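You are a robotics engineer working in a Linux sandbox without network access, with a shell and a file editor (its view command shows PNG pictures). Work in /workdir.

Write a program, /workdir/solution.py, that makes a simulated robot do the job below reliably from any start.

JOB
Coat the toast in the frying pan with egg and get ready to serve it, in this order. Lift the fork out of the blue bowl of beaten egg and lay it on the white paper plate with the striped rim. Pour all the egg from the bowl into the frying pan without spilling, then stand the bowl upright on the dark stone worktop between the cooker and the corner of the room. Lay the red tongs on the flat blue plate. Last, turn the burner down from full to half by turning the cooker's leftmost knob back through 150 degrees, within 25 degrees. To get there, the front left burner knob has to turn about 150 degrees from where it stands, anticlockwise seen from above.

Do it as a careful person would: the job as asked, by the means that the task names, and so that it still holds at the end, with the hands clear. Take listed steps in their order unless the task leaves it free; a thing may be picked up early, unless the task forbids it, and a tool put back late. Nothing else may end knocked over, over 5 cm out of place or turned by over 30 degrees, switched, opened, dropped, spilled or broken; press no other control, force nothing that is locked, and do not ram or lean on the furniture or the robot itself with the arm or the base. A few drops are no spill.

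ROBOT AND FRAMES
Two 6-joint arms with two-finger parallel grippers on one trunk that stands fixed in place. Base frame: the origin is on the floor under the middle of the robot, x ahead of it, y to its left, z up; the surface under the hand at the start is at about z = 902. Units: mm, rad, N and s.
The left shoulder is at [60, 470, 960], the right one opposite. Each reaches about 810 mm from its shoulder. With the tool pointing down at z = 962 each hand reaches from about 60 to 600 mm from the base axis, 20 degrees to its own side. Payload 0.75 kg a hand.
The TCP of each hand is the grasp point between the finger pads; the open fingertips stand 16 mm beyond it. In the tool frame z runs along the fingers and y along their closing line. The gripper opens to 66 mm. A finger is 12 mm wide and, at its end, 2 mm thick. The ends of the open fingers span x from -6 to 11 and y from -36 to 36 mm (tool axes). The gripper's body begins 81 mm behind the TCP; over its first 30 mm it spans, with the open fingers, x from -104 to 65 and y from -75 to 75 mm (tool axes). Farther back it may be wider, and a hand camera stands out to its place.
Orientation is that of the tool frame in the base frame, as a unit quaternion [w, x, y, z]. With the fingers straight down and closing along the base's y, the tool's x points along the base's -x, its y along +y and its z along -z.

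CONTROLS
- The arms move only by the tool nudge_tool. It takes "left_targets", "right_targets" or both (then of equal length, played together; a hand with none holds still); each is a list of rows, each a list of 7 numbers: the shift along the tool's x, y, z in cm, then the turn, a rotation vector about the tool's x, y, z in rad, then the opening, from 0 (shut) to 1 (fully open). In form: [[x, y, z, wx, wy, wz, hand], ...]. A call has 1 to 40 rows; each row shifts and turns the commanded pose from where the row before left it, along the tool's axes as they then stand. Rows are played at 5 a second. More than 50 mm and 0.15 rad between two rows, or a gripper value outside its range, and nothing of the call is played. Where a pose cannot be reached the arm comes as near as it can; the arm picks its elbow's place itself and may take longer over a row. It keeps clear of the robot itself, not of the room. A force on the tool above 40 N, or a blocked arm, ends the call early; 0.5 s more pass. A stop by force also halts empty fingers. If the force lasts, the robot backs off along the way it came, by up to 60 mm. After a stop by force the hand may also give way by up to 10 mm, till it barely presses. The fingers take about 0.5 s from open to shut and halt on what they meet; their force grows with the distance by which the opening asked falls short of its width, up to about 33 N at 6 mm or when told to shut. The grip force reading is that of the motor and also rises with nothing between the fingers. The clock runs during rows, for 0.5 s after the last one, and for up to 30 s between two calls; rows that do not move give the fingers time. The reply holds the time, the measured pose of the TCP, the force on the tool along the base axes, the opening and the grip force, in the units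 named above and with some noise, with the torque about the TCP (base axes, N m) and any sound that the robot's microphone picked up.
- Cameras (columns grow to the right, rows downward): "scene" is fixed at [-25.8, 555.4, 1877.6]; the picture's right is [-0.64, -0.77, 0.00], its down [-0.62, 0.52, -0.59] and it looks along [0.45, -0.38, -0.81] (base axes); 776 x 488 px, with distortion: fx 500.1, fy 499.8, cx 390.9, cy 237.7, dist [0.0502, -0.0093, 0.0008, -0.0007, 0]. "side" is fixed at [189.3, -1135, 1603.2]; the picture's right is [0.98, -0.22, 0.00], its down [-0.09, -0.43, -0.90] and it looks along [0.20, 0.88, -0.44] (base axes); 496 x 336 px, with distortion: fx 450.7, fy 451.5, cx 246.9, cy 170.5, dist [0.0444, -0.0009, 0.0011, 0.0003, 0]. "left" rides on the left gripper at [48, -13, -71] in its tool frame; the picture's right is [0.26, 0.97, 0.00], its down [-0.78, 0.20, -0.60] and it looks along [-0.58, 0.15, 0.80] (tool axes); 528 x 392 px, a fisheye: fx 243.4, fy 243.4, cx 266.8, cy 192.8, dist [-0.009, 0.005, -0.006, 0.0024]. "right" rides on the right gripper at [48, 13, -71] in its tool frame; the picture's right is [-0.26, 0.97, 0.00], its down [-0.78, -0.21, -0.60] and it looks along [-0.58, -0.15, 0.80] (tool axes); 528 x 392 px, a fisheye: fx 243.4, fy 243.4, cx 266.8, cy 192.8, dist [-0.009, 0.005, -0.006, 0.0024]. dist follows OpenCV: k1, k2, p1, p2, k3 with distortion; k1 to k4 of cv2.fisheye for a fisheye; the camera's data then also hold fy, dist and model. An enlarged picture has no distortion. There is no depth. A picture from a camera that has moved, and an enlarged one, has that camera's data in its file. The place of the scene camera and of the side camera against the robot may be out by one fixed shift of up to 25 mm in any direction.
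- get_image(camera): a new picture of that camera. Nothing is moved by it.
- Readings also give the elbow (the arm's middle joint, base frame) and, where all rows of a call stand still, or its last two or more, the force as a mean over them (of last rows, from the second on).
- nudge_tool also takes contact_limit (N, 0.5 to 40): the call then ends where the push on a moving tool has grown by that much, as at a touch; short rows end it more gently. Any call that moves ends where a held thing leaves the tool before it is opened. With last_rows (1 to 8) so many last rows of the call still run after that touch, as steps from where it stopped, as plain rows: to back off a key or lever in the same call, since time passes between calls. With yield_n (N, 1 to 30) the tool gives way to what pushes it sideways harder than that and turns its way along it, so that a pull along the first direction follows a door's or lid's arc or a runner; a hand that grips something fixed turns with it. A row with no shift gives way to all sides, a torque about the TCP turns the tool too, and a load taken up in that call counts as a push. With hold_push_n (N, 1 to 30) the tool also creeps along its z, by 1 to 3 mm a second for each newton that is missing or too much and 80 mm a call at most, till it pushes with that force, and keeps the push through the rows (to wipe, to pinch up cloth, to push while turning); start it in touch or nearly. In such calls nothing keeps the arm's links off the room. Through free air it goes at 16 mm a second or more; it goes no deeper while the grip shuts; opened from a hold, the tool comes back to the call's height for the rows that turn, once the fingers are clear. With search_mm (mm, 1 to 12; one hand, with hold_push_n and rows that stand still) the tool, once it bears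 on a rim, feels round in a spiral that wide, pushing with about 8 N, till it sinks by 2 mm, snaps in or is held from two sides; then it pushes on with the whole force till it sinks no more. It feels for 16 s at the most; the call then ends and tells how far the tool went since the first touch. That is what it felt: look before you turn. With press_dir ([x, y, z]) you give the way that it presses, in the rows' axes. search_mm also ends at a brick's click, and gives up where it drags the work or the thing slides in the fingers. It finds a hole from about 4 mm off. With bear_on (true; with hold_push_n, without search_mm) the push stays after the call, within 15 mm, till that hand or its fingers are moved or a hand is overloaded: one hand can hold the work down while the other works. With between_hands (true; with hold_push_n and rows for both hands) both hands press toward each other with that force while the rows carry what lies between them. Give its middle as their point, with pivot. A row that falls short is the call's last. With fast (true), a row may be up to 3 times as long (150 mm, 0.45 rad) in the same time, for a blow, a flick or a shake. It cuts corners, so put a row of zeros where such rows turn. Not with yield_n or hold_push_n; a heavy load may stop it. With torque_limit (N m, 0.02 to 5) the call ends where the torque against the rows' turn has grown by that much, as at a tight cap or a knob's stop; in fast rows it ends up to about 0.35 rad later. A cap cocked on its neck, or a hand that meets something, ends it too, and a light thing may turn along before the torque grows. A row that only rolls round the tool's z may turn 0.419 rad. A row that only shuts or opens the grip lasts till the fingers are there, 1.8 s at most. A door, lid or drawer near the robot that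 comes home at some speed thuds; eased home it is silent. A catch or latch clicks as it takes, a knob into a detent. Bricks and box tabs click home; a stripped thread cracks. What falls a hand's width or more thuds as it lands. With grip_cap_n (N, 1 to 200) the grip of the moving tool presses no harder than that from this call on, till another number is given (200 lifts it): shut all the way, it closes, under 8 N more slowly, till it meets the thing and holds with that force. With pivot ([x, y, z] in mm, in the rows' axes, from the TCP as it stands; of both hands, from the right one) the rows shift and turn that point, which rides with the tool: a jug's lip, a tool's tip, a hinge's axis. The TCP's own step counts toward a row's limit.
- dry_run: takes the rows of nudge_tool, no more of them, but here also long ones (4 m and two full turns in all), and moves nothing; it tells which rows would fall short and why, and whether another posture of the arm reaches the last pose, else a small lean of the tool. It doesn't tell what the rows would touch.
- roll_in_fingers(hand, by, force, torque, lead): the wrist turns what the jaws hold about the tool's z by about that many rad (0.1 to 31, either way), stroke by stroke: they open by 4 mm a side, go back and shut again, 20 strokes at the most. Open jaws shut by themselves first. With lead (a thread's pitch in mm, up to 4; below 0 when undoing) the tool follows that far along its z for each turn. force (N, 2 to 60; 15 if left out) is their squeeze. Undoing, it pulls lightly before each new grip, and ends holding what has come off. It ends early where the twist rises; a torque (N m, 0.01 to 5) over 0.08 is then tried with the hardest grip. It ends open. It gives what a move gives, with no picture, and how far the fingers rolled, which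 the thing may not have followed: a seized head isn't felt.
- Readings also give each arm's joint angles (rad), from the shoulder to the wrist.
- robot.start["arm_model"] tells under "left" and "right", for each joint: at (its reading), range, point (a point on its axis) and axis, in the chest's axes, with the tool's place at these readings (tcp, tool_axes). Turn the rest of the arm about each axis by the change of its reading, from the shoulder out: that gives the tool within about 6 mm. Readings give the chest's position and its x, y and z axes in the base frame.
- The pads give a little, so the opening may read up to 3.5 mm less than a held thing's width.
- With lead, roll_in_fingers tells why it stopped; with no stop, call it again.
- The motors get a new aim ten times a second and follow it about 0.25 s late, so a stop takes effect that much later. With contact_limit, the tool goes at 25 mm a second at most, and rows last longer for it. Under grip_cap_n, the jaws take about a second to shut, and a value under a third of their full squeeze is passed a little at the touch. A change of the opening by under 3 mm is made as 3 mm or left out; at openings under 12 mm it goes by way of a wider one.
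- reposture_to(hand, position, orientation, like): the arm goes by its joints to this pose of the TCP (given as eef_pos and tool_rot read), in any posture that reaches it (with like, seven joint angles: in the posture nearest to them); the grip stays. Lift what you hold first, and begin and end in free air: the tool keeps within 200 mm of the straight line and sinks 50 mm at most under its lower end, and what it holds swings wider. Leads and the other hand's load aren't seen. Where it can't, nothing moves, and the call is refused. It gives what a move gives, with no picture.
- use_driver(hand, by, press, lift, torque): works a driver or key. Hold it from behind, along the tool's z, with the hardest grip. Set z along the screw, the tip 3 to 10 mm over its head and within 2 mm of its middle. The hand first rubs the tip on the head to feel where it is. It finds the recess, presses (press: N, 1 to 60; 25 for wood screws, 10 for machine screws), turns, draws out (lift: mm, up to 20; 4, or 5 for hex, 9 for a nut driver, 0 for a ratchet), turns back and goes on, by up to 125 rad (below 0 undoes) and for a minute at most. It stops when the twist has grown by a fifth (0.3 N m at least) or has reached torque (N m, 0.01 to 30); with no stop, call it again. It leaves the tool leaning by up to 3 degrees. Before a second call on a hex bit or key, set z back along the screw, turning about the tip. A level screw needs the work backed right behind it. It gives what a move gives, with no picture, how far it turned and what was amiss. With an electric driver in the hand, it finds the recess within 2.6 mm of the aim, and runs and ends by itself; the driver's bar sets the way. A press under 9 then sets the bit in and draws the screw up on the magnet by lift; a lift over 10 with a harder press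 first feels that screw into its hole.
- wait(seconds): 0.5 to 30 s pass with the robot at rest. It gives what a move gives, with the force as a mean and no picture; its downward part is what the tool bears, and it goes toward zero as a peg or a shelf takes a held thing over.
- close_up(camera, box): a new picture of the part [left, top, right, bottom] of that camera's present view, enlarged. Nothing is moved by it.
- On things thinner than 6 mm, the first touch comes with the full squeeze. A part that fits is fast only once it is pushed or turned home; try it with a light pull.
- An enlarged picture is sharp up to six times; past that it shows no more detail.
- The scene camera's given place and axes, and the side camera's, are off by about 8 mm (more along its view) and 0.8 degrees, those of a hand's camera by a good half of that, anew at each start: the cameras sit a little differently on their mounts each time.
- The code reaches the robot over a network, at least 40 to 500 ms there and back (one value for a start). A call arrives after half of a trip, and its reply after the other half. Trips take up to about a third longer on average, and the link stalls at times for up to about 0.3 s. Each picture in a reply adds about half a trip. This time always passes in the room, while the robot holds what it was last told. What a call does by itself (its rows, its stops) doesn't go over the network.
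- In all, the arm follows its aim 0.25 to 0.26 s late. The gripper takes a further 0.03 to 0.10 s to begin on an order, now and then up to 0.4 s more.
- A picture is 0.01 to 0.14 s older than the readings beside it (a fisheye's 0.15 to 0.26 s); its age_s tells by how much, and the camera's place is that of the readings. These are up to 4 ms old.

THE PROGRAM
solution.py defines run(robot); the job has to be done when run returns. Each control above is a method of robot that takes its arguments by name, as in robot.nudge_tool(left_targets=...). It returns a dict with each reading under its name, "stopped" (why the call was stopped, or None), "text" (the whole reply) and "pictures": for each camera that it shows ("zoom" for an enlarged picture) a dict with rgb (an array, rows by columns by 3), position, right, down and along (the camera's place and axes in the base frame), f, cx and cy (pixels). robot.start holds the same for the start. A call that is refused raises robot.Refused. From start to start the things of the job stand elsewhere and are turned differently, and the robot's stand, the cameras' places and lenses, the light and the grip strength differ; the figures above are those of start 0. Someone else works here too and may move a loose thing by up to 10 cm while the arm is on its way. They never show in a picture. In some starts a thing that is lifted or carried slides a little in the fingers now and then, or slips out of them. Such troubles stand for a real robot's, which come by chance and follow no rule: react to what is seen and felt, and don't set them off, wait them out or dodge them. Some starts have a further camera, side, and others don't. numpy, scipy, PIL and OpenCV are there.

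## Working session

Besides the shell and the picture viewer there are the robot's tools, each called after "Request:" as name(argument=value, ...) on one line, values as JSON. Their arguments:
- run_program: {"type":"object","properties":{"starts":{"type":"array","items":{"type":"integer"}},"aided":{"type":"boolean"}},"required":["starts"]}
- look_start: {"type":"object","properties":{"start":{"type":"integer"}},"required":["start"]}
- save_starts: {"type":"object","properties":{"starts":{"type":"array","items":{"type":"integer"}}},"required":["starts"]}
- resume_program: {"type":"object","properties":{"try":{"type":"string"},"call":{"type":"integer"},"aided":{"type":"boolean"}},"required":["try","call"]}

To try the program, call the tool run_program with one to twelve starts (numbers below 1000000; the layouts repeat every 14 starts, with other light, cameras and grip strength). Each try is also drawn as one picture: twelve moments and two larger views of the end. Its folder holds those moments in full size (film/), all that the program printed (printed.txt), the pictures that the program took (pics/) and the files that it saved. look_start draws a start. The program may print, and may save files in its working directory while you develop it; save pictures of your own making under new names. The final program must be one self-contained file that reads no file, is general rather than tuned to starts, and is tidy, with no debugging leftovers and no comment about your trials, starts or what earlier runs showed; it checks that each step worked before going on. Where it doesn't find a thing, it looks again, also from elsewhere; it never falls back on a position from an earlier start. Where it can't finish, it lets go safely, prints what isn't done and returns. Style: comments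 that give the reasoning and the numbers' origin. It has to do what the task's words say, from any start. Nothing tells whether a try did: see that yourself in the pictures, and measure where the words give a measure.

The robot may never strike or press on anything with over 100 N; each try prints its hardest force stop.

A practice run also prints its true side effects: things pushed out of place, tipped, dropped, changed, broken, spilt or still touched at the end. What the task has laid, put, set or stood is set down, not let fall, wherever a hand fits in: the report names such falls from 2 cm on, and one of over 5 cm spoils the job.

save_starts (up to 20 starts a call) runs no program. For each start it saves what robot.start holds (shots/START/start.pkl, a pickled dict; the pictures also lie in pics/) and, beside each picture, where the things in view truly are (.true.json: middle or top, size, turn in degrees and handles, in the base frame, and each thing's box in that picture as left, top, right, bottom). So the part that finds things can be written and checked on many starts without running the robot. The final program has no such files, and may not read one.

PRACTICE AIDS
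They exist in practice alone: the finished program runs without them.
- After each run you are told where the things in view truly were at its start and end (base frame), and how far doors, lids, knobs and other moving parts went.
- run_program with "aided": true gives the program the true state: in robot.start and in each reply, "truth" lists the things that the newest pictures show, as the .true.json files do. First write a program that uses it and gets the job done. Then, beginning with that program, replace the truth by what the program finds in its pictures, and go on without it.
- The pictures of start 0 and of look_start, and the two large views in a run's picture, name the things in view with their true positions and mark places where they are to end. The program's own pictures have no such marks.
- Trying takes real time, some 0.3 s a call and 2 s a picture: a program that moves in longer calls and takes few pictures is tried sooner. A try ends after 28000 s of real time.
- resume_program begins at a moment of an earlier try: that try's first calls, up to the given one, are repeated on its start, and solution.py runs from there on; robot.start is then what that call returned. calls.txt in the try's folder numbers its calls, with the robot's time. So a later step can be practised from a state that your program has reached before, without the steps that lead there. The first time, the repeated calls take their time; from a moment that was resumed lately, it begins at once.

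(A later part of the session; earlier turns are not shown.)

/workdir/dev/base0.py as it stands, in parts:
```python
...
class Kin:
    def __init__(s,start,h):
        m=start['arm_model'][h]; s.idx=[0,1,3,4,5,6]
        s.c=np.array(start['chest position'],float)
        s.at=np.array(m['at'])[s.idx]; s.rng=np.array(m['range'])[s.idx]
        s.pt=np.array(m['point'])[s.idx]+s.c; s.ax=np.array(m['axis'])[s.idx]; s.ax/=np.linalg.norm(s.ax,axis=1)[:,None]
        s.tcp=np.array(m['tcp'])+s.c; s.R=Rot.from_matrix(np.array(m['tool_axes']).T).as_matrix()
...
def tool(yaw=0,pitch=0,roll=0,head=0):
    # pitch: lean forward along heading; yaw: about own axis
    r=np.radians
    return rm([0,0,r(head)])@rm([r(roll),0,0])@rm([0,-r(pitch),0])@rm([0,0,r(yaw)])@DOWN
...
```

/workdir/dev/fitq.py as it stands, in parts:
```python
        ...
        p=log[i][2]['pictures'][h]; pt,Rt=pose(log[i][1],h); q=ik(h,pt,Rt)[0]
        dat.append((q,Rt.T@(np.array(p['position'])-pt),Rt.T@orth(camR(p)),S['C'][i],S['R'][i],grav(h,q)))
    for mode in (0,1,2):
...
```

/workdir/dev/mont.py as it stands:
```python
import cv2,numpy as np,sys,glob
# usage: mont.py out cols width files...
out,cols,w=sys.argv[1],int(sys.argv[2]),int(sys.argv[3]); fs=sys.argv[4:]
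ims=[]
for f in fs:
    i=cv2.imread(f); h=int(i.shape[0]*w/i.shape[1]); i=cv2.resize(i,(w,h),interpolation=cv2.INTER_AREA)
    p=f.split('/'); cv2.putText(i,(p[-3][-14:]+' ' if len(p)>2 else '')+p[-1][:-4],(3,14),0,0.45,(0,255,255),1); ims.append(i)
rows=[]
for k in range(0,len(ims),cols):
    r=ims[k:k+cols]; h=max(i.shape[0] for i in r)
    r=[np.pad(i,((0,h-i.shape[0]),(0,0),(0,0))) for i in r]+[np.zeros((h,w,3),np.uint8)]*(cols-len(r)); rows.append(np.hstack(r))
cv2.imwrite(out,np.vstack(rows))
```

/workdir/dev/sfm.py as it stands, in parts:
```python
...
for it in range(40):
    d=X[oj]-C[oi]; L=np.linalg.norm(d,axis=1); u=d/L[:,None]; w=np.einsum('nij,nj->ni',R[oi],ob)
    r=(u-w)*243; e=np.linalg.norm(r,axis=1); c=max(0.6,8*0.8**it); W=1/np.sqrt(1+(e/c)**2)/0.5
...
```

```bash
cd /workdir; cat > dev/p1_core.py <<'E'
"""Coat the toast with egg and get ready to serve it.

The arms' readings are off by some degrees, so the program first looks round with both hand cameras and
works out the joints' zero errors from those pictures. From then on it knows where its fingers and cameras
truly are, finds each thing anew just before it reaches for it, and checks each step by eye or by feel.
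Lengths are in mm, in the base frame; angles are in rad unless they go through rad().
"""
import cv2
import numpy as np
import scipy.sparse as sparse
from scipy import ndimage
from scipy.optimize import least_squares
from scipy.sparse.linalg import spsolve
from scipy.spatial import cKDTree
from scipy.spatial.transform import Rotation

rad = np.radians
norm = np.linalg.norm
UP = np.array([0.0, 0.0, 1.0])
DOWN = np.diag([-1.0, 1.0, -1.0])  # the tool pointing down, closing along y


class Failed(Exception):
    """A step could not be done; the text says what is amiss."""


# ---------------------------------------------------------------- geometry

def unit(v):
    v = np.asarray(v, float)
    return v / (norm(v, axis=-1, keepdims=True) + 1e-12)


def turn(vector):
    """The matrix of a rotation vector."""
    return cv2.Rodrigues(np.array(vector, float))[0]


def rotvec(R):
    return Rotation.from_matrix(R).as_rotvec()


def Rz(a):
    c, s = np.cos(a), np.sin(a)
    return np.array([[c, -s, 0], [s, c, 0], [0, 0, 1.0]])


def Ry(a):
    c, s = np.cos(a), np.sin(a)
    return np.array([[c, 0, s], [0, 1.0, 0], [-s, 0, c]])


def wrap(a, period=2 * np.pi):
    return (a + period / 2) % period - period / 2


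def level(a):
    """The level unit vector(s) at heading a."""
    return np.stack([np.cos(a), np.sin(a), np.zeros_like(a, float)], -1)


def heading(v):
    return np.arctan2(v[1], v[0])


def at_height(p, z):
    return np.array([p[0], p[1], z], float)


def tool_down(yaw=0.0, lean=0.0, lean_to=0.0):
    """The tool pointing down, turned by yaw about the vertical, then its tip leaned towards heading lean_to."""
    return turn(-lean * level(lean_to + np.pi / 2)) @ Rz(yaw) @ DOWN


def between(a, b, s):
    """The pose a fraction s of the way from pose a to pose b; a pose is (position, rotation matrix)."""
    return a[0] + s * (b[0] - a[0]), a[1] @ turn(s * rotvec(a[1].T @ b[1]))


# ---------------------------------------------------------------- the arms' kinematics

# Link lengths as robot.start["arm_model"] gives them: the elbow lies 300 along and 60 beside the upper arm.
UPPER, FOREARM, HAND = np.array([60.0, 0.0, 300.0]), 300.0, 200.0
UPPER_LEN, UPPER_BEND = norm(UPPER), np.arctan2(UPPER[0], UPPER[2])
JOINTS = [0, 1, 3, 4, 5, 6]  # the third of the seven readings is no joint
# How far each joint gives under the arm's weight, in rad per mm of lever (fitted to pictures of the room).
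SAG = np.array([0.0, 0.0, 6e-5, 0.0, 0.0, 0.0])


class Chain:
    """One arm's joints, and the errors of its readings as far as they have been worked out."""

    def __init__(self, side, model, chest):
        self.shoulder = np.array(chest, float) + model["point"][1]
        self.mirror = -1.0 if side == "left" else 1.0  # the left arm's rolling joints count the other way
        self.limits = np.array(model["range"], float)[JOINTS]
        # Zero errors of the six joints, then shift and turn of the camera on its mount.
        self.errors = np.zeros(12)

    def forward(self, q):
        """The TCP's position and rotation, the elbow and the wrist."""
        m = self.mirror
        R = Rz(m * q[0]) @ Ry(q[1])
        elbow = self.shoulder + R @ UPPER
        R = R @ Ry(q[2])
        wrist = elbow + R[:, 2] * FOREARM
        R = R @ Rz(m * q[3]) @ Ry(q[4]) @ Rz(m * q[5])
        return wrist + R[:, 2] * HAND, R, elbow, wrist

    def stretch(self, p, R):
        """The distance from shoulder to wrist; the straight arm gives 606."""
        return norm(p - R[:, 2] * HAND - self.shoulder)

    def inverse(self, p, R):
        """The joint angles with the elbow up and the wrist bent down; out of reach, those of the straight arm."""
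        w = p - R[:, 2] * HAND - self.shoulder
        bend = np.arccos(np.clip((w @ w - UPPER_LEN ** 2 - FOREARM ** 2) / (2 * UPPER_LEN * FOREARM), -1, 1))
        lift = np.arctan2(np.hypot(w[0], w[1]), w[2]) - np.arctan2(FOREARM * np.sin(bend),
                                                                   UPPER_LEN + FOREARM * np.cos(bend))
        M = (Rz(heading(w)) @ Ry(lift + bend)).T @ R
        m = self.mirror
        return np.array([m * heading(w), lift - UPPER_BEND, bend + UPPER_BEND, m * np.arctan2(M[1, 2], M[0, 2]),
                         np.arccos(np.clip(M[2, 2], -1, 1)), m * np.arctan2(M[2, 1], -M[2, 0])])

    def joint_error(self, q, errors):
        p, R, elbow, wrist = self.forward(q)
        lever = level(self.mirror * q[0]) @ ((p + wrist) / 2 - elbow)
        return errors[:6] + SAG * lever

    def true_pose(self, p, R, errors=None):
        """Where the tool is when it is read at (p, R)."""
        q = self.inverse(p, R)
        return self.forward(q + self.joint_error(q, self.errors if errors is None else errors))[:2]

    def read_pose(self, p, R):
        """What is read when the tool is at (p, R)."""
        q = self.inverse(p, R)
        return self.forward(q - self.joint_error(q, self.errors))[:2]

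    def camera_pose(self, read, mount, errors):
        p, R = self.true_pose(*read, errors)
        return p + R @ (mount[0] + errors[6:9]), R @ turn(errors[9:]) @ mount[1]

    def margin(self, p, R):
        """How comfortably a true pose is reached: mm of spare stretch, or of joint travel at the hand's length."""
        q = self.inverse(p, R)
        q -= self.joint_error(q, self.errors)
        spare = np.minimum(q - self.limits[:, 0], self.limits[:, 1] - q)[[0, 1, 3, 4, 5]].min()
        straight_wrist = q[4] - 0.15  # there the two rolling joints would have to flip
        return min(UPPER_LEN + FOREARM - self.stretch(p, R), HAND * min(spare, straight_wrist))


# ---------------------------------------------------------------- pictures

class View:
    """A picture with its lens and its camera's pose (C, R). A hand camera's pose follows the arm's calibration."""

    def __init__(self, picture, chain=None, read=None, opening=None):
        self.rgb = np.ascontiguousarray(picture["rgb"])
        self.f = np.array([picture["f"], picture.get("fy", picture["f"])], float)
        self.centre = np.array([picture["cx"], picture["cy"]], float)
        self.model, self.dist = picture.get("model"), picture.get("dist")
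        self.C = np.array(picture["position"], float)
        self.R = Rotation.from_matrix(np.array([picture[k] for k in ("right", "down", "along")]).T).as_matrix()
        self.chain, self.read, self.opening = chain, read, opening
        if chain:
            self.mount = read[1].T @ (self.C - read[0]), read[1].T @ self.R
            self.place()

    def place(self):
        self.C, self.R = self.chain.camera_pose(self.read, self.mount, self.chain.errors)
        self.tool = self.chain.true_pose(*self.read)

    def bearings(self, pixels):
        """Unit rays through pixels, in the camera's axes."""
        xy = (np.asarray(pixels, float).reshape(-1, 2) - self.centre) / self.f
        if self.model == "fisheye":
            k, bent = self.dist, norm(xy, axis=1) + 1e-12
            a = bent
            for _ in range(6):
                a = bent / np.polyval([k[3], k[2], k[1], k[0], 1], a * a)
            return np.c_[xy * (np.sin(a) / bent)[:, None], np.cos(a)]
        if self.model:
            xy = cv2.undistortPoints(xy.reshape(-1, 1, 2), np.eye(3), np.array(self.dist, float)).reshape(-1, 2)
        return unit(np.c_[xy, np.ones(len(xy))])

    def project(self, points):
        points = np.asarray(points, float)
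        c = (points.reshape(-1, 3) - self.C) @ self.R
        k = self.dist
        if self.model == "fisheye":
            r = np.hypot(c[:, 0], c[:, 1]) + 1e-12
            a = np.minimum(np.arctan2(r, c[:, 2]), 1.5)
            xy = c[:, :2] * (a * np.polyval([k[3], k[2], k[1], k[0], 1], a * a) / r)[:, None]
        else:
            xy = np.clip(c[:, :2] / np.maximum(c[:, 2:], 1e-3), -3 if not self.model else -1.5, 3 if not self.model else 1.5)
            if self.model:
                x, y = xy.T
                r2 = x * x + y * y
                g = np.polyval([k[4], k[1], k[0], 1], r2)
                xy = np.c_[x * g + 2 * k[2] * x * y + k[3] * (r2 + 2 * x * x),
                           y * g + k[2] * (r2 + 2 * y * y) + 2 * k[3] * x * y]
        return (xy * self.f + self.centre).reshape(points.shape[:-1] + (2,))

    def on_plane(self, pixels, z):
        """Where the rays through pixels meet the level plane at height z."""
        rays = self.bearings(pixels) @ self.R.T
        return self.C + rays * ((z - self.C[2]) / np.minimum(rays[:, 2], -1e-3))[:, None]

    def sample(self, points, image=None):
        """The picture's values (or another image's of the same size) at a 2-D grid of points; 0 outside it."""
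        uv = self.project(points).astype(np.float32)
        return cv2.remap(self.rgb if image is None else image, uv[..., 0], uv[..., 1], cv2.INTER_LINEAR)


# ---------------------------------------------------------------- calibration

def feature_tracks(views):
    """Points of the room seen in three views or more, as lists of (view number, bearing)."""
    sift = cv2.SIFT_create(nfeatures=1500, contrastThreshold=0.012, enable_precise_upscale=True)
    found = []
    for view in views:
        keys, desc = sift.detectAndCompute(cv2.cvtColor(view.rgb, cv2.COLOR_RGB2GRAY), None)
        if desc is None:
            keys, desc = [], np.zeros((0, 128), np.float32)
        pixels = np.array([k.pt for k in keys]).reshape(-1, 2)
        found.append((pixels, view.bearings(pixels), np.sqrt(desc / (desc.sum(1, keepdims=True) + 1e-6))))
    parent = {}

    def root(node):
        while parent.setdefault(node, node) != node:
            node = parent[node]
        return node

    for i, (pix_i, ray_i, desc_i) in enumerate(found):
        for j, (pix_j, ray_j, desc_j) in enumerate(found[:i]):
            if min(len(pix_i), len(pix_j)) < 20:
                continue
            alike = desc_i @ desc_j.T
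            a, b = np.arange(len(pix_i)), alike.argmax(1)
            second, best = np.sqrt(np.maximum(2 - 2 * np.partition(alike, -2, axis=1)[:, -2:], 1e-9)).T
            keep = (alike.argmax(0)[b] == a) & (best < 0.8 * second)  # mutual, and Lowe's ratio test
            keep &= norm(pix_i - pix_j[b], axis=1) > 3  # what stays put in the picture is the fingers
            wi, wj = ray_i @ views[i].R.T, ray_j[b] @ views[j].R.T
            # The readings are good to some degrees (0.15 rad allowed), which already rules out wild matches.
            keep &= np.abs((unit(np.cross(wi, views[j].C - views[i].C)) * wj).sum(1)) < 0.15
            keep &= ((wi * wj).sum(1) > 0.6) & (ray_i[:, 2] > 0.3) & (ray_j[b, 2] > 0.3)
            a, b = a[keep], b[keep]
            if len(a) < 14:
                continue
            inliers = cv2.findEssentialMat(ray_i[a, :2] / ray_i[a, 2:], ray_j[b, :2] / ray_j[b, 2:], np.eye(3),
                                           cv2.USAC_MAGSAC, 0.999, 0.004)[1]  # 0.004 rad is one pixel
            if inliers is not None and inliers.sum() >= 12:
                for u, v in zip(a[inliers.ravel() > 0], b[inliers.ravel() > 0]):
                    parent[root((i, u))] = root((j, v))
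    groups = {}
    for node in list(parent):
        groups.setdefault(root(node), []).append(node)
    return [[(i, found[i][1][u]) for i, u in group] for group in groups.values()
            if len(group) >= 3 and len({i for i, _ in group}) == len(group)]


def calibrate(views):
    """Bundle adjustment: find the joint and mount errors under which all views agree on the room's points.

    Returns, for each view, how many of its points then lie within a pixel of where they should.
    """
    points, seen_in, seen_point, bearings = [], [], [], []
    for track in feature_tracks(views):
        origins = np.array([views[i].C for i, _ in track])
        rays = np.array([views[i].R @ b for i, b in track])
        across = np.eye(3) - rays[:, :, None] * rays[:, None, :]
        if np.linalg.eigvalsh(across.sum(0))[0] < 0.01:  # rays nearly parallel: no depth
            continue
        x = np.linalg.solve(across.sum(0), np.einsum("nij,nj->i", across, origins))
        if (unit(x - origins) * rays).sum(1).min() > 0.98 and norm(x - origins, axis=1).min() > 80:
            seen_in += [i for i, _ in track]
            bearings += [b for _, b in track]
            seen_point += [len(points)] * len(track)
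            points.append(x)
    n = len(views)
    if len(points) < 30:
        return np.zeros(n, int)
    X, vi, pi, bearings = np.array(points), np.array(seen_in), np.array(seen_point), np.array(bearings)
    chains = list(dict.fromkeys(v.chain for v in views))
    arm_of = np.array([chains.index(v.chain) for v in views])
    errors, own = np.array([c.errors for c in chains]), np.zeros((n, 6))
    # Expected sizes: the task's 2 to 6 degrees come from the wrist; a mount is off by some mm and half a degree.
    # Each view may also stray from the model by a little (own), for the play in the gears.
    spread = np.r_[np.tile(np.r_[rad([0.4, 0.7, 0.7, 3, 3, 3]), [5] * 3, rad([0.4] * 3)], len(chains)),
                   np.tile([0.5] * 3 + [rad(0.08)] * 3, n), np.full(X.size, 1e3)]
    steps = np.r_[[1e-4] * 6, [1e-2] * 3, [1e-4] * 3]
    columns = np.c_[arm_of[vi, None] * 12 + np.arange(12), errors.size + vi[:, None] * 6 + np.arange(6),
                    errors.size + own.size + pi[:, None] * 3 + np.arange(3)]
    f = views[0].f[0]
    for round_ in range(25):
        C, R, slope = np.zeros((n, 3)), np.zeros((n, 3, 3)), np.zeros((n, 6, 12))
        for i, v in enumerate(views):
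            c, r = v.chain.camera_pose(v.read, v.mount, errors[arm_of[i]])
            for k, h in enumerate(steps):
                ck, rk = v.chain.camera_pose(v.read, v.mount, errors[arm_of[i]] + h * np.eye(12)[k])
                d = rk @ r.T
                slope[i, :, k] = np.r_[ck - c, d[2, 1], d[0, 2], d[1, 0]] / h
            C[i], R[i] = c + own[i, :3], turn(own[i, 3:]) @ r
        to_point = X[pi] - C[vi]
        u, w = unit(to_point), np.einsum("nij,nj->ni", R[vi], bearings)
        miss = norm(u - w, axis=1) * f
        # A Cauchy loss that narrows from 10 pixels to 0.6; a good feature is right to 0.4 pixels.
        weight = f / 0.4 / np.sqrt(1 + (miss / max(0.6, 10 * 0.75 ** round_)) ** 2)
        by_point = (np.eye(3) - u[:, :, None] * u[:, None, :]) / norm(to_point, axis=1)[:, None, None]
        by_pose = np.concatenate([-by_point, np.cross(np.eye(3), w[:, None, :])], 2)
        blocks = np.concatenate([by_pose @ slope[vi], by_pose, by_point], 2) * weight[:, None, None]
        J = sparse.csr_matrix((blocks.ravel(), (np.repeat(np.arange(3 * len(vi)), 21),
                                                np.repeat(columns, 3, 0).ravel())), (3 * len(vi), len(spread)))
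        prior = np.r_[errors.ravel(), own.ravel(), np.zeros(X.size)] / spread ** 2
        change = -spsolve((J.T @ J + sparse.diags(spread ** -2)).tocsc(),
                          J.T @ ((u - w) * weight[:, None]).ravel() + prior)
        errors += change[:errors.size].reshape(errors.shape)
        own += change[errors.size:errors.size + own.size].reshape(own.shape)
        X += change[-X.size:].reshape(X.shape)
    for chain, e in zip(chains, errors):
        chain.errors = e
    for view in views:
        view.place()
    calibrate.debug = dict(X=X, own=own, miss=miss, vi=vi, pi=pi)  #DEV
    return np.bincount(vi[miss < 1], minlength=n)
E
cat > dev/load0.py <<'E'
import pickle,sys,time
exec(open('/workdir/dev/p1_core.py').read())
np.set_printoptions(precision=2,suppress=True,linewidth=200)
def qR(q): return Rotation.from_quat([q[1],q[2],q[3],q[0]]).as_matrix()
def load(run):
    st=pickle.load(open('/workdir/shots/1/start.pkl','rb'))
    log=pickle.load(open(f'/workdir/runs/{run}/log.pkl','rb'))
    ch={h:Chain(h,st['arm_model'][h],[0,0,960]) for h in('left','right')}
    V=[View(im['pictures'][h],ch[h],(np.array(r[h+'_eef_pos']),qR(r[h+'_tool_rot'])),r[h+'_width']) for h,r,im in log]
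    tr={}
    for h,r,im in log:
        for t in im.get('truth',[]): tr[t['name']]=t
    return ch,V,tr
E
cat > /tmp/a.py <<'E'
exec(open('/workdir/dev/load0.py').read())
for run in ['004_start1','004_start3','004_start14']:
  for sub in (None,[0,2,3,7,8,11,13,16,17,19,22,23,28,29,30,33,36,37]):
    ch,V,tr=load(run);W=V if sub is None else [V[i] for i in sub]
    t=time.time();print(run,calibrate(W),time.time()-t)
    d=calibrate.debug
    for h,c in ch.items(): print('  ',h,np.degrees(c.errors[:6]),c.errors[6:9],np.degrees(c.errors[9:]))
    print('   own',d['own'].std(0)*[1,1,1,57,57,57],np.median(d['miss']))
    X=d['X'];k=(abs(X[:,2]-914)<12)&(X[:,1]>200)&(X[:,0]>400);print('   table',k.sum(),np.percentile(X[k,2],[25,50,75]))
    for v in V: v.place()
    print('   tcp err',V[5].tool[0]-V[5].read[0],V[15].tool[0]-V[15].read[0],V[24].tool[0]-V[24].read[0],V[32].tool[0]-V[32].read[0])
    if sub is None: pickle.dump({h:c.errors for h,c in ch.items()},open(f'runs/{run}/cal.pkl','wb'))
E
python3 /tmp/a.py
```

```text
004_start1 [159 169  98 166 110 112 124  57  33  24 141  68  53  98  13   4  60 127  66  61  41  61  74  61  47  37  98 147  48  49  23  15   7  34   8  14  22  46] 20.49935817718506
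   left [ 0.97  0.35 -1.4  -2.73 -4.73  2.29] [-0.    0.44 -2.63] [ 0.07  0.   -0.04]
   right [ 0.49 -0.12 -0.35 -0.68 -0.49 -2.84] [ 1.52  0.43 -3.05] [-0.4  -0.01 -0.05]
   own [0.24 0.24 0.24 0.05 0.05 0.04] 0.2819346944745037
   table 115 [911.83 914.68 921.96]
   tcp err [16.83 -6.54 -0.27] [17.48  4.64 -0.49] [  4.59 -18.79   4.97] [-1.6   0.44 -2.6 ]
004_start1 [100  44  89  29  24  42  57  26  78   5  32  33  38  40   9  30  16  39] 4.497190713882446
   left [ 0.    0.06 -1.05 -2.73 -4.86  2.35] [-0.   -1.   -1.21] [ 0.01 -0.11 -0.04]
   right [ 0.   -0.06 -0.24 -0.57 -0.78 -2.65] [ 2.69  0.49 -0.53] [-0.34  0.08 -0.05]
   own [0.18 0.14 0.19 0.04 0.04 0.03] 0.2333797576574796
   table 38 [911.64 913.32 916.59]
   tcp err [19.45  1.81  0.43] [14.73 12.84  0.18] [ 11.87 -14.21   5.45] [ 0.34 -2.03 -3.63]
004_start3 [202 239 175 243 168  97 184 110 121  25 201 102  66 162  53   6  49 182  90 102  81  94 121  94  90  63 135 213  71  78  45  47  35  34  14  31  29  71] 21.936949729919434
   left [-0.52 -0.19 -1.2  -1.33  1.96  2.44] [-8.13  6.68  6.22] [ 0.1   0.   -0.06]
   right [ 0.55 -0.56 -0.66  1.08 -3.74 -4.14] [-0.97 -3.13  1.63] [-0.09  0.02 -0.06]
   own [0.18 0.16 0.26 0.04 0.06 0.02] 0.2243256537837075
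   table 181 [916.13 916.87 918.02]
   tcp err [-2.25 10.94  2.61] [-8.05  7.53  2.74] [6.31 9.48 3.75] [ 6.11 12.04  2.56]
004_start3 [118 103 125  72  58  72  97  31 110  21  57  44  46  46  23  30  12  50] 4.336462736129761
   left [-0.26 -0.26 -1.05 -1.38  1.81  2.47] [-8.27  6.55  7.08] [ 0.02  0.03 -0.06]
   right [ 0.34 -0.51 -0.51  1.08 -3.69 -4.26] [-0.12 -3.09  0.29] [-0.05 -0.15 -0.06]
   own [0.19 0.13 0.22 0.02 0.05 0.02] 0.19682959767663
   table 83 [915.5  916.43 917.65]
   tcp err [-3.07  9.1   2.44] [-7.69  5.58  2.56] [4.55 8.66 3.63] [ 6.19 10.29  1.43]
004_start14 [118 127  69  96  69  39  84  51  28   0  93  44  19  64  19   0  18  86  13  18  15  15  33  25  26   4  89 144  72  78  35  40  20  26   0   6  18  67] 13.05603313446045
   left [-0.    0.21 -1.24 -2.62  1.21  0.79] [ 2.75 -1.37 -8.96] [-0.35 -0.21 -0.01]
   right [ 0.    0.08 -0.45  0.35 -0.5   0.37] [-0.81  2.87  1.27] [ 0.04 -0.1  -0.01]
   own [0.16 0.18 0.24 0.03 0.04 0.02] 0.23840882757486195
   table 97 [912.45 916.19 923.5 ]
   tcp err [ 0.65  9.72 -0.52] [-5.14  8.28 -0.44] [7.17 5.46 2.97] [-1.1   0.79 -3.49]
004_start14 [46 27 35 26 11 21 37 10 37  1  9  3 61 59 28 22 13 57] 3.837430477142334
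   left [ 0.    0.01 -1.12 -2.66  1.25  0.89] [ 2.69 -2.02 -8.27] [-0.43 -0.23 -0.01]
   right [-0.    0.02 -0.3   0.46 -0.83  0.47] [-1.66  2.75  0.24] [ 0.01 -0.09 -0.01]
   own [0.13 0.12 0.16 0.02 0.03 0.02] 0.1811336444426907
   table 29 [913.72 914.78 917.56]
   tcp err [ 0.06 10.1   0.58] [-5.82  8.25  0.64] [7.05 6.27 3.98] [-0.88  1.34 -3.88]
```

```bash
cd /workdir; cat > dev/p2_arm.py <<'E'


# ---------------------------------------------------------------- the arms

FULL_OPEN = 66.0
STILL = [0.0] * 6


class Arm:
    """Moves one hand by true poses and keeps track of the pose that it was last told."""

    def __init__(self, robot, side):
        self.robot, self.side = robot, side
        self.chain = Chain(side, robot.start["arm_model"][side], robot.start["chest position"])
        self.reply = robot.start
        self.told = self.read
        self.opening = 1.0
        self.trim = np.zeros(3)  # added to the aim to make up for the soft joints

    @property
    def read(self):
        w, x, y, z = self.reply[self.side + "_tool_rot"]
        return np.array(self.reply[self.side + "_eef_pos"], float), Rotation.from_quat([x, y, z, w]).as_matrix()

    @property
    def pose(self):
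        return self.chain.true_pose(*self.read)

    @property
    def width(self):
        return self.reply[self.side + "_width"]

    @property
    def force(self):
        return np.array(self.reply.get(self.side + "_mean force", self.reply[self.side + "_ft_force"]), float)

    def play(self, rows, **options):
        self.reply = self.robot.nudge_tool(**{self.side + "_targets": rows}, **options)
        LOG(self, rows, options)  #DEV
        return self.reply["stopped"]

    def follow(self, poses, speed=150.0, spin=0.6, rest=1, **options):
        """Go through true poses in straight lines, at mm/s and rad/s. Returns why it was stopped, or None."""
        rows, told = [], self.told
        for p, R in poses:
            p, R = self.chain.read_pose(np.asarray(p, float), R)
            goal = (p + self.trim, R)
            n = int(np.ceil(5 * max(norm(goal[0] - told[0]) / speed, norm(rotvec(told[1].T @ R)) / spin, 1e-6)))
            start = told
            for k in range(1, n + 1):
                after = between(start, goal, k / n)
                row = np.r_[told[1].T @ (after[0] - told[0]) / 10, rotvec(told[1].T @ after[1]), self.opening]
                rows.append((row.tolist(), after))
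                told = after
        rows += [(STILL + [self.opening], told)] * rest
        for k in range(0, len(rows), 40):
            stopped = self.play([row for row, _ in rows[k:k + 40]], **options)
            if stopped:
                self.told, self.trim = self.read, np.zeros(3)
                return stopped
            self.told = rows[k:k + 40][-1][1]
        return None

    def grip(self, width, rows=4, **options):
        self.opening = float(np.clip(width / FULL_OPEN, 0, 1))
        self.play([STILL + [self.opening]] * rows, **options)

    def look(self, box=None):
        """A picture from this hand's camera; with a box, an enlarged part of it."""
        if box is None:
            picture = self.robot.get_image(camera=self.side)["pictures"][self.side]
        else:
            picture = self.robot.close_up(camera=self.side, box=[int(v) for v in box])["pictures"]["zoom"]
        view = View(picture, self.chain, self.read, self.width)
        KEEP(view, self.side)  #DEV
        return view
E
cat > dev/p0_dev.py <<'E'
import pickle, time, atexit  #DEV
KEPT=[]  #DEV
def KEEP(view,side): KEPT.append(view)  #DEV
def LOG(arm,rows,options):  #DEV
    r=arm.reply; p,R=arm.pose  #DEV
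    print(f"   t={r['t']:.1f} {arm.side[0]} n={len(rows)} {options or ''} p={p.round(1)} F={arm.force.round(1)} T={r[arm.side+'_wrist_torque']} w={arm.width} g={r[arm.side+'_gripper_force']}", r['stopped'] or '', *[f'{k}={v}' for k,v in r.items() if 'sound' in k or 'hear' in k or 'short' in k])  #DEV
def DUMP(**k): pickle.dump(dict(views=[dict(v.__dict__,chain=v.chain and (v.chain.mirror,v.chain.errors)) for v in KEPT],**k),open('log.pkl','wb'))  #DEV
E
cat dev/p1_core.py dev/p0_dev.py dev/p2_arm.py > solution.py; cat >> solution.py <<'E'
np.set_printoptions(precision=1,suppress=True,linewidth=200)
def P(x,y,z,yaw=0,lean=0,to=0): return np.array([x,y,z],float),tool_down(rad(yaw),rad(lean),rad(to))
def box(view,p,r):
    uv=view.project(np.array(p)+r*np.r_[np.eye(3),-np.eye(3)]); h,w=view.rgb.shape[:2]
    return [int(max(0,uv[:,0].min())),int(max(0,uv[:,1].min())),int(min(w,uv[:,0].max())),int(min(h,uv[:,1].max()))]
def run(robot):
    L,Rr=Arm(robot,'left'),Arm(robot,'right')
    L.chain.errors=np.array(%s); Rr.chain.errors=np.array(%s)
    def shot(arm,pose,targets):
        print(arm.chain.margin(*pose)); arm.follow([pose],rest=3); v=arm.look()
        for p,r in targets: arm.look(box(v,p,r))
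    fork=[564,267,930]; bowl=[565,266,943]; knob=[350,52,905]
    shot(L,P(540,266,1040,0),[(fork,65)])
    shot(L,P(565,266,1040,-90),[(fork,65)])
    shot(L,P(520,380,1030,-90),[(fork,65),(bowl,110)])
    shot(L,P(450,450,1030,-60),[])
    shot(L,P(450,450,960,-60),[(bowl,100)])
    shot(L,P(420,400,1080,-30),[])
    shot(L,P(300,150,1100,0),[])
    shot(L,P(270,30,1060,0,5),[(knob,50)])
    shot(L,P(240,30,990,0,10),[(knob,45)])
    shot(L,P(240,60,1090,0,10),[])
    shot(L,P(330,150,1090,-90,0),[(knob,45)])
    shot(L,P(300,250,1100,0),[])
    tongs=[465,-285,929]
    shot(Rr,P(400,-285,1100,0),[(tongs,150)])
    shot(Rr,P(340,-285,1000,0),[(tongs,140)])
    shot(Rr,P(465,-330,1050,90),[(tongs,130)])
    # the right gripper seen by the left camera, against the tiles
    L.follow([P(330,130,1100,-70,10,-70)],rest=2)
    for yaw,op in((20,66),(-70,66),(-70,16),(110,16)):
        Rr.follow([P(400,-200,1040,yaw)],rest=2); Rr.grip(op); v=L.look(); KEPT[-1].other=Rr.pose; L.look(box(v,[400,-200,1110],125)); KEPT[-1].other=Rr.pose
    DUMP()
E
python3 - <<'E'
import pickle
c=pickle.load(open('/workdir/runs/004_start3/cal.pkl','rb'))
s=open('/workdir/solution.py').read()
s=s.replace('np.array(%s);','np.array(%s);'%c['left'].tolist()).replace('np.array(%s)','np.array(%s)'%c['right'].tolist())
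open('/workdir/solution.py','w').write(s)
E
```

```text
(no output)
```

Request:
run_program(starts=[3], aided=true)

```text
start 3: the program ran to its end; ended at 64 s after 58 calls; force stops 0; side effects: none; picture: runs/005_start3/film.png
truly, at the start (base frame, mm): salad fork middle [564.0, 267.0, 930.0], turned -6.0 degrees; paper plate middle [536.0, 539.0, 923.0], turned 93.0 degrees; plastic bowl middle [565.0, 266.0, 943.0], turned -16.0 degrees; frying pan middle [516.0, 25.0, 955.0], turned 155.0 degrees; corner worktop top [700.0, 410.0, 914.0], turned -90.0 degrees; tongs middle [465.0, -285.0, 929.0], turned -90.0 degrees; side plate middle [608.0, -330.0, 924.0], turned -93.0 degrees; front left burner knob middle [350.0, 52.0, 901.0], turned to 300.0 degrees (shut 0.0, open 300.0); rear right burner knob middle [350.0, -443.0, 901.0], turned to 0.0 degrees (shut 0.0, open 300.0); front right burner knob middle [350.0, -532.0, 901.0], turned to 0.0 degrees (shut 0.0, open 300.0); oven dial middle [339.0, -335.0, 899.0], turned to 0.0 degrees (shut 0.0, open 280.0); rear left burner knob middle [350.0, -37.0, 901.0], turned to 0.0 degrees (shut 0.0, open 300.0)
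truly, at the end (base frame, mm): salad fork middle [564.0, 267.0, 930.0], turned -6.0 degrees; paper plate middle [536.0, 539.0, 923.0], turned 93.0 degrees; plastic bowl middle [565.0, 266.0, 943.0], turned -16.0 degrees; frying pan middle [516.0, 25.0, 955.0], turned 155.0 degrees; corner worktop top [700.0, 410.0, 914.0], turned -90.0 degrees; tongs middle [465.0, -285.0, 929.0], turned -90.0 degrees; side plate middle [608.0, -330.0, 924.0], turned -93.0 degrees; front left burner knob middle [350.0, 52.0, 901.0], turned to 300.0 degrees (shut 0.0, open 300.0); oven dial middle [339.0, -335.0, 899.0], turned to 0.0 degrees (shut 0.0, open 280.0); rear left burner knob middle [350.0, -37.0, 901.0], turned to 0.0 degrees (shut 0.0, open 300.0); rear right burner knob middle [350.0, -443.0, 901.0], turned to 0.0 degrees (shut 0.0, open 300.0); buttered toast middle [589.0, -8.0, 926.0]; front right burner knob middle [350.0, -532.0, 901.0], turned to 0.0 degrees (shut 0.0, open 300.0)
truly, parts that move: front left burner knob turns from 0 (shut) to 300 (open) degrees: 300 at the start, 300 to 300 on the way, 300 at the end; rear right burner knob turns from 0 (shut) to 300 (open) degrees: 0 at the start, 0 to 0 on the way, 0 at the end; front right burner knob turns from 0 (shut) to 300 (open) degrees: 0 at the start, 0 to 0 on the way, 0 at the end; oven dial turns from 0 (shut) to 280 (open) degrees: 0 at the start, 0 to 0 on the way, 0 at the end; rear left burner knob turns from 0 (shut) to 300 (open) degrees: 0 at the start, 0 to 0 on the way, 0 at the end; coffee maker switch slides from 0 (shut) to 16 (open) mm: 0 at the start, 0 to 0 on the way, 0 at the end; coffee maker lid turns from 0 (shut) to 95 (open) degrees: -0 at the start, -0 to -0 on the way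, -0 at the end; right browning dial turns from 0 (shut) to 250 (open) degrees: 100 at the start, 100 to 100 on the way, 100 at the end
7 l n=17  p=[ 559.2  268.3 1036. ] F=[-13.4   4.8  -4.3] T=[-0.13, -0.39, 0.08] w=66.0 g=0.1 
64.81266482091894
   t=9.9 l n=7  p=[ 524.3  380.3 1018.4] F=[22.8 -5.2  6.2] T=[0.22, 0.45, 0.04] w=66.0 g=0.0 
130.9611080760875
   t=12.4 l n=8  p=[ 452.3  450.4 1019.2] F=[17.9 -1.4  4.8] T=[0.03, 0.45, -0.08] w=66.0 g=0.0 
166.97413332869615
   t=14.2 l n=6  p=[450.1 450.5 962.2] F=[ 3.  -0.1  6.7] T=[0.09, 0.44, -0.04] w=66.0 g=0.1 
117.97844465413374
   t=16.6 l n=8  p=[ 423.   401.6 1068.4] F=[-0.9  0.9 -9.2] T=[0.06, -0.48, -0.02] w=66.0 g=0.1 
80.86968996748305
   t=19.9 l n=13  p=[ 300.1  153.9 1100.6] F=[ -9.3  13.1 -11.2] T=[-0.39, -0.22, -0.04] w=66.0 g=0.1 
40.01216390624609
   t=22.1 l n=8  p=[ 269.8   31.9 1062. ] F=[ -8.3  20.2 -11. ] T=[-0.32, -0.03, -0.08] w=66.0 g=0.0 
89.96579863193801
   t=24.0 l n=6  p=[241.5  29.9 978.1] F=[  7.6 -20.8   3.8] T=[0.36, 0.24, 0.04] w=66.0 g=0.1 
61.745530608368426
   t=26.2 l n=7  p=[ 238.2   56.6 1075.4] F=[-1.   1.  -8.8] T=[-0.4, -0.05, -0.04] w=66.0 g=0.1 
72.73383778272148
   t=30.2 l n=17  p=[ 328.3  151.3 1085. ] F=[ -8.4   8.8 -10.4] T=[-0.25, -0.35, 0.06] w=66.0 g=0.0 
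108.81925906297347
   t=34.4 l n=17  p=[ 301.1  250.7 1095.1] F=[ 10.5 -10.6   8.3] T=[0.35, 0.23, -0.04] w=66.0 g=0.0 
80.42144019873176
   t=37.0 r n=10  p=[ 398.1 -286.3 1098.9] F=[-13.1  -7.5  -8. ] T=[-0.02, 0.28, 0.05] w=66.0 g=0.0 
154.83077010137652
   t=39.2 r n=7  p=[ 341.2 -286.4  992. ] F=[13.6  7.9  2.3] T=[-0.08, 0.35, -0.02] w=66.0 g=0.1 
88.2800268227038
   t=43.4 r n=17  p=[ 464.2 -328.7 1050.9] F=[-17.2  -5.2  -8.2] T=[0.18, -0.29, -0.01] w=66.0 g=0.1 
   t=46.7 l n=13  p=[ 328.6  134.2 1099.6] F=[-9.5 12.2 -8.4] T=[0.13, -0.02, 0.03] w=66.0 g=0.0 
   t=49.9 r n=13  p=[ 398.6 -201.2 1039. ] F=[-12.5 -10.2  -5.6] T=[-0.27, 0.22, 0.04] w=66.0 g=0.0 
   t=51.2 r n=4  p=[ 398.8 -201.  1039.1] F=[-10.8  -9.8  -3.9] T=[-0.24, 0.17, 0.0] w=66.0 g=0.0 
   t=55.2 r n=16  p=[ 399.8 -200.3 1039.2] F=[-3.8 -2.   0.8] T=[-0.22, 0.12, 0.0] w=66.0 g=0.1 
   t=56.5 r n=4  p=[ 400.  -200.3 1039.2] F=[-3.4 -2.   0.3] T=[-0.22, 0.14, 0.01] w=66.0 g=0.0 
   t=57.9 r n=3  p=[ 400.1 -200.4 1039.1] F=[-3.2 -2.   0.6] T=[-0.19, 0.07, 0.05] w=66.0 g=0.0 
   t=59.6 r n=4  p=[ 400.3 -200.  1039. ] F=[-0.1 -0.4  2.4] T=[-0.09, 0.31, 0.02] w=16.1 g=0.1 
   t=62.4 r n=29  p=[ 400.7 -201.2 1039.1] F=[-9.  -6.6 -5. ] T=[0.0, -0.17, 0.05] w=16.1 g=0.1 
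   t=63.7 r n=4  p=[ 400.8 -201.2 1039.2] F=[-9.4 -6.6 -4.5] T=[-0.01, -0.16, 0.06] w=16.1 g=0.1
```

```bash
cd /workdir; python3 dev/mont.py /tmp/m.png 4 480 runs/005_start3/pics/*zoom.png
```

```text
(no output)
```

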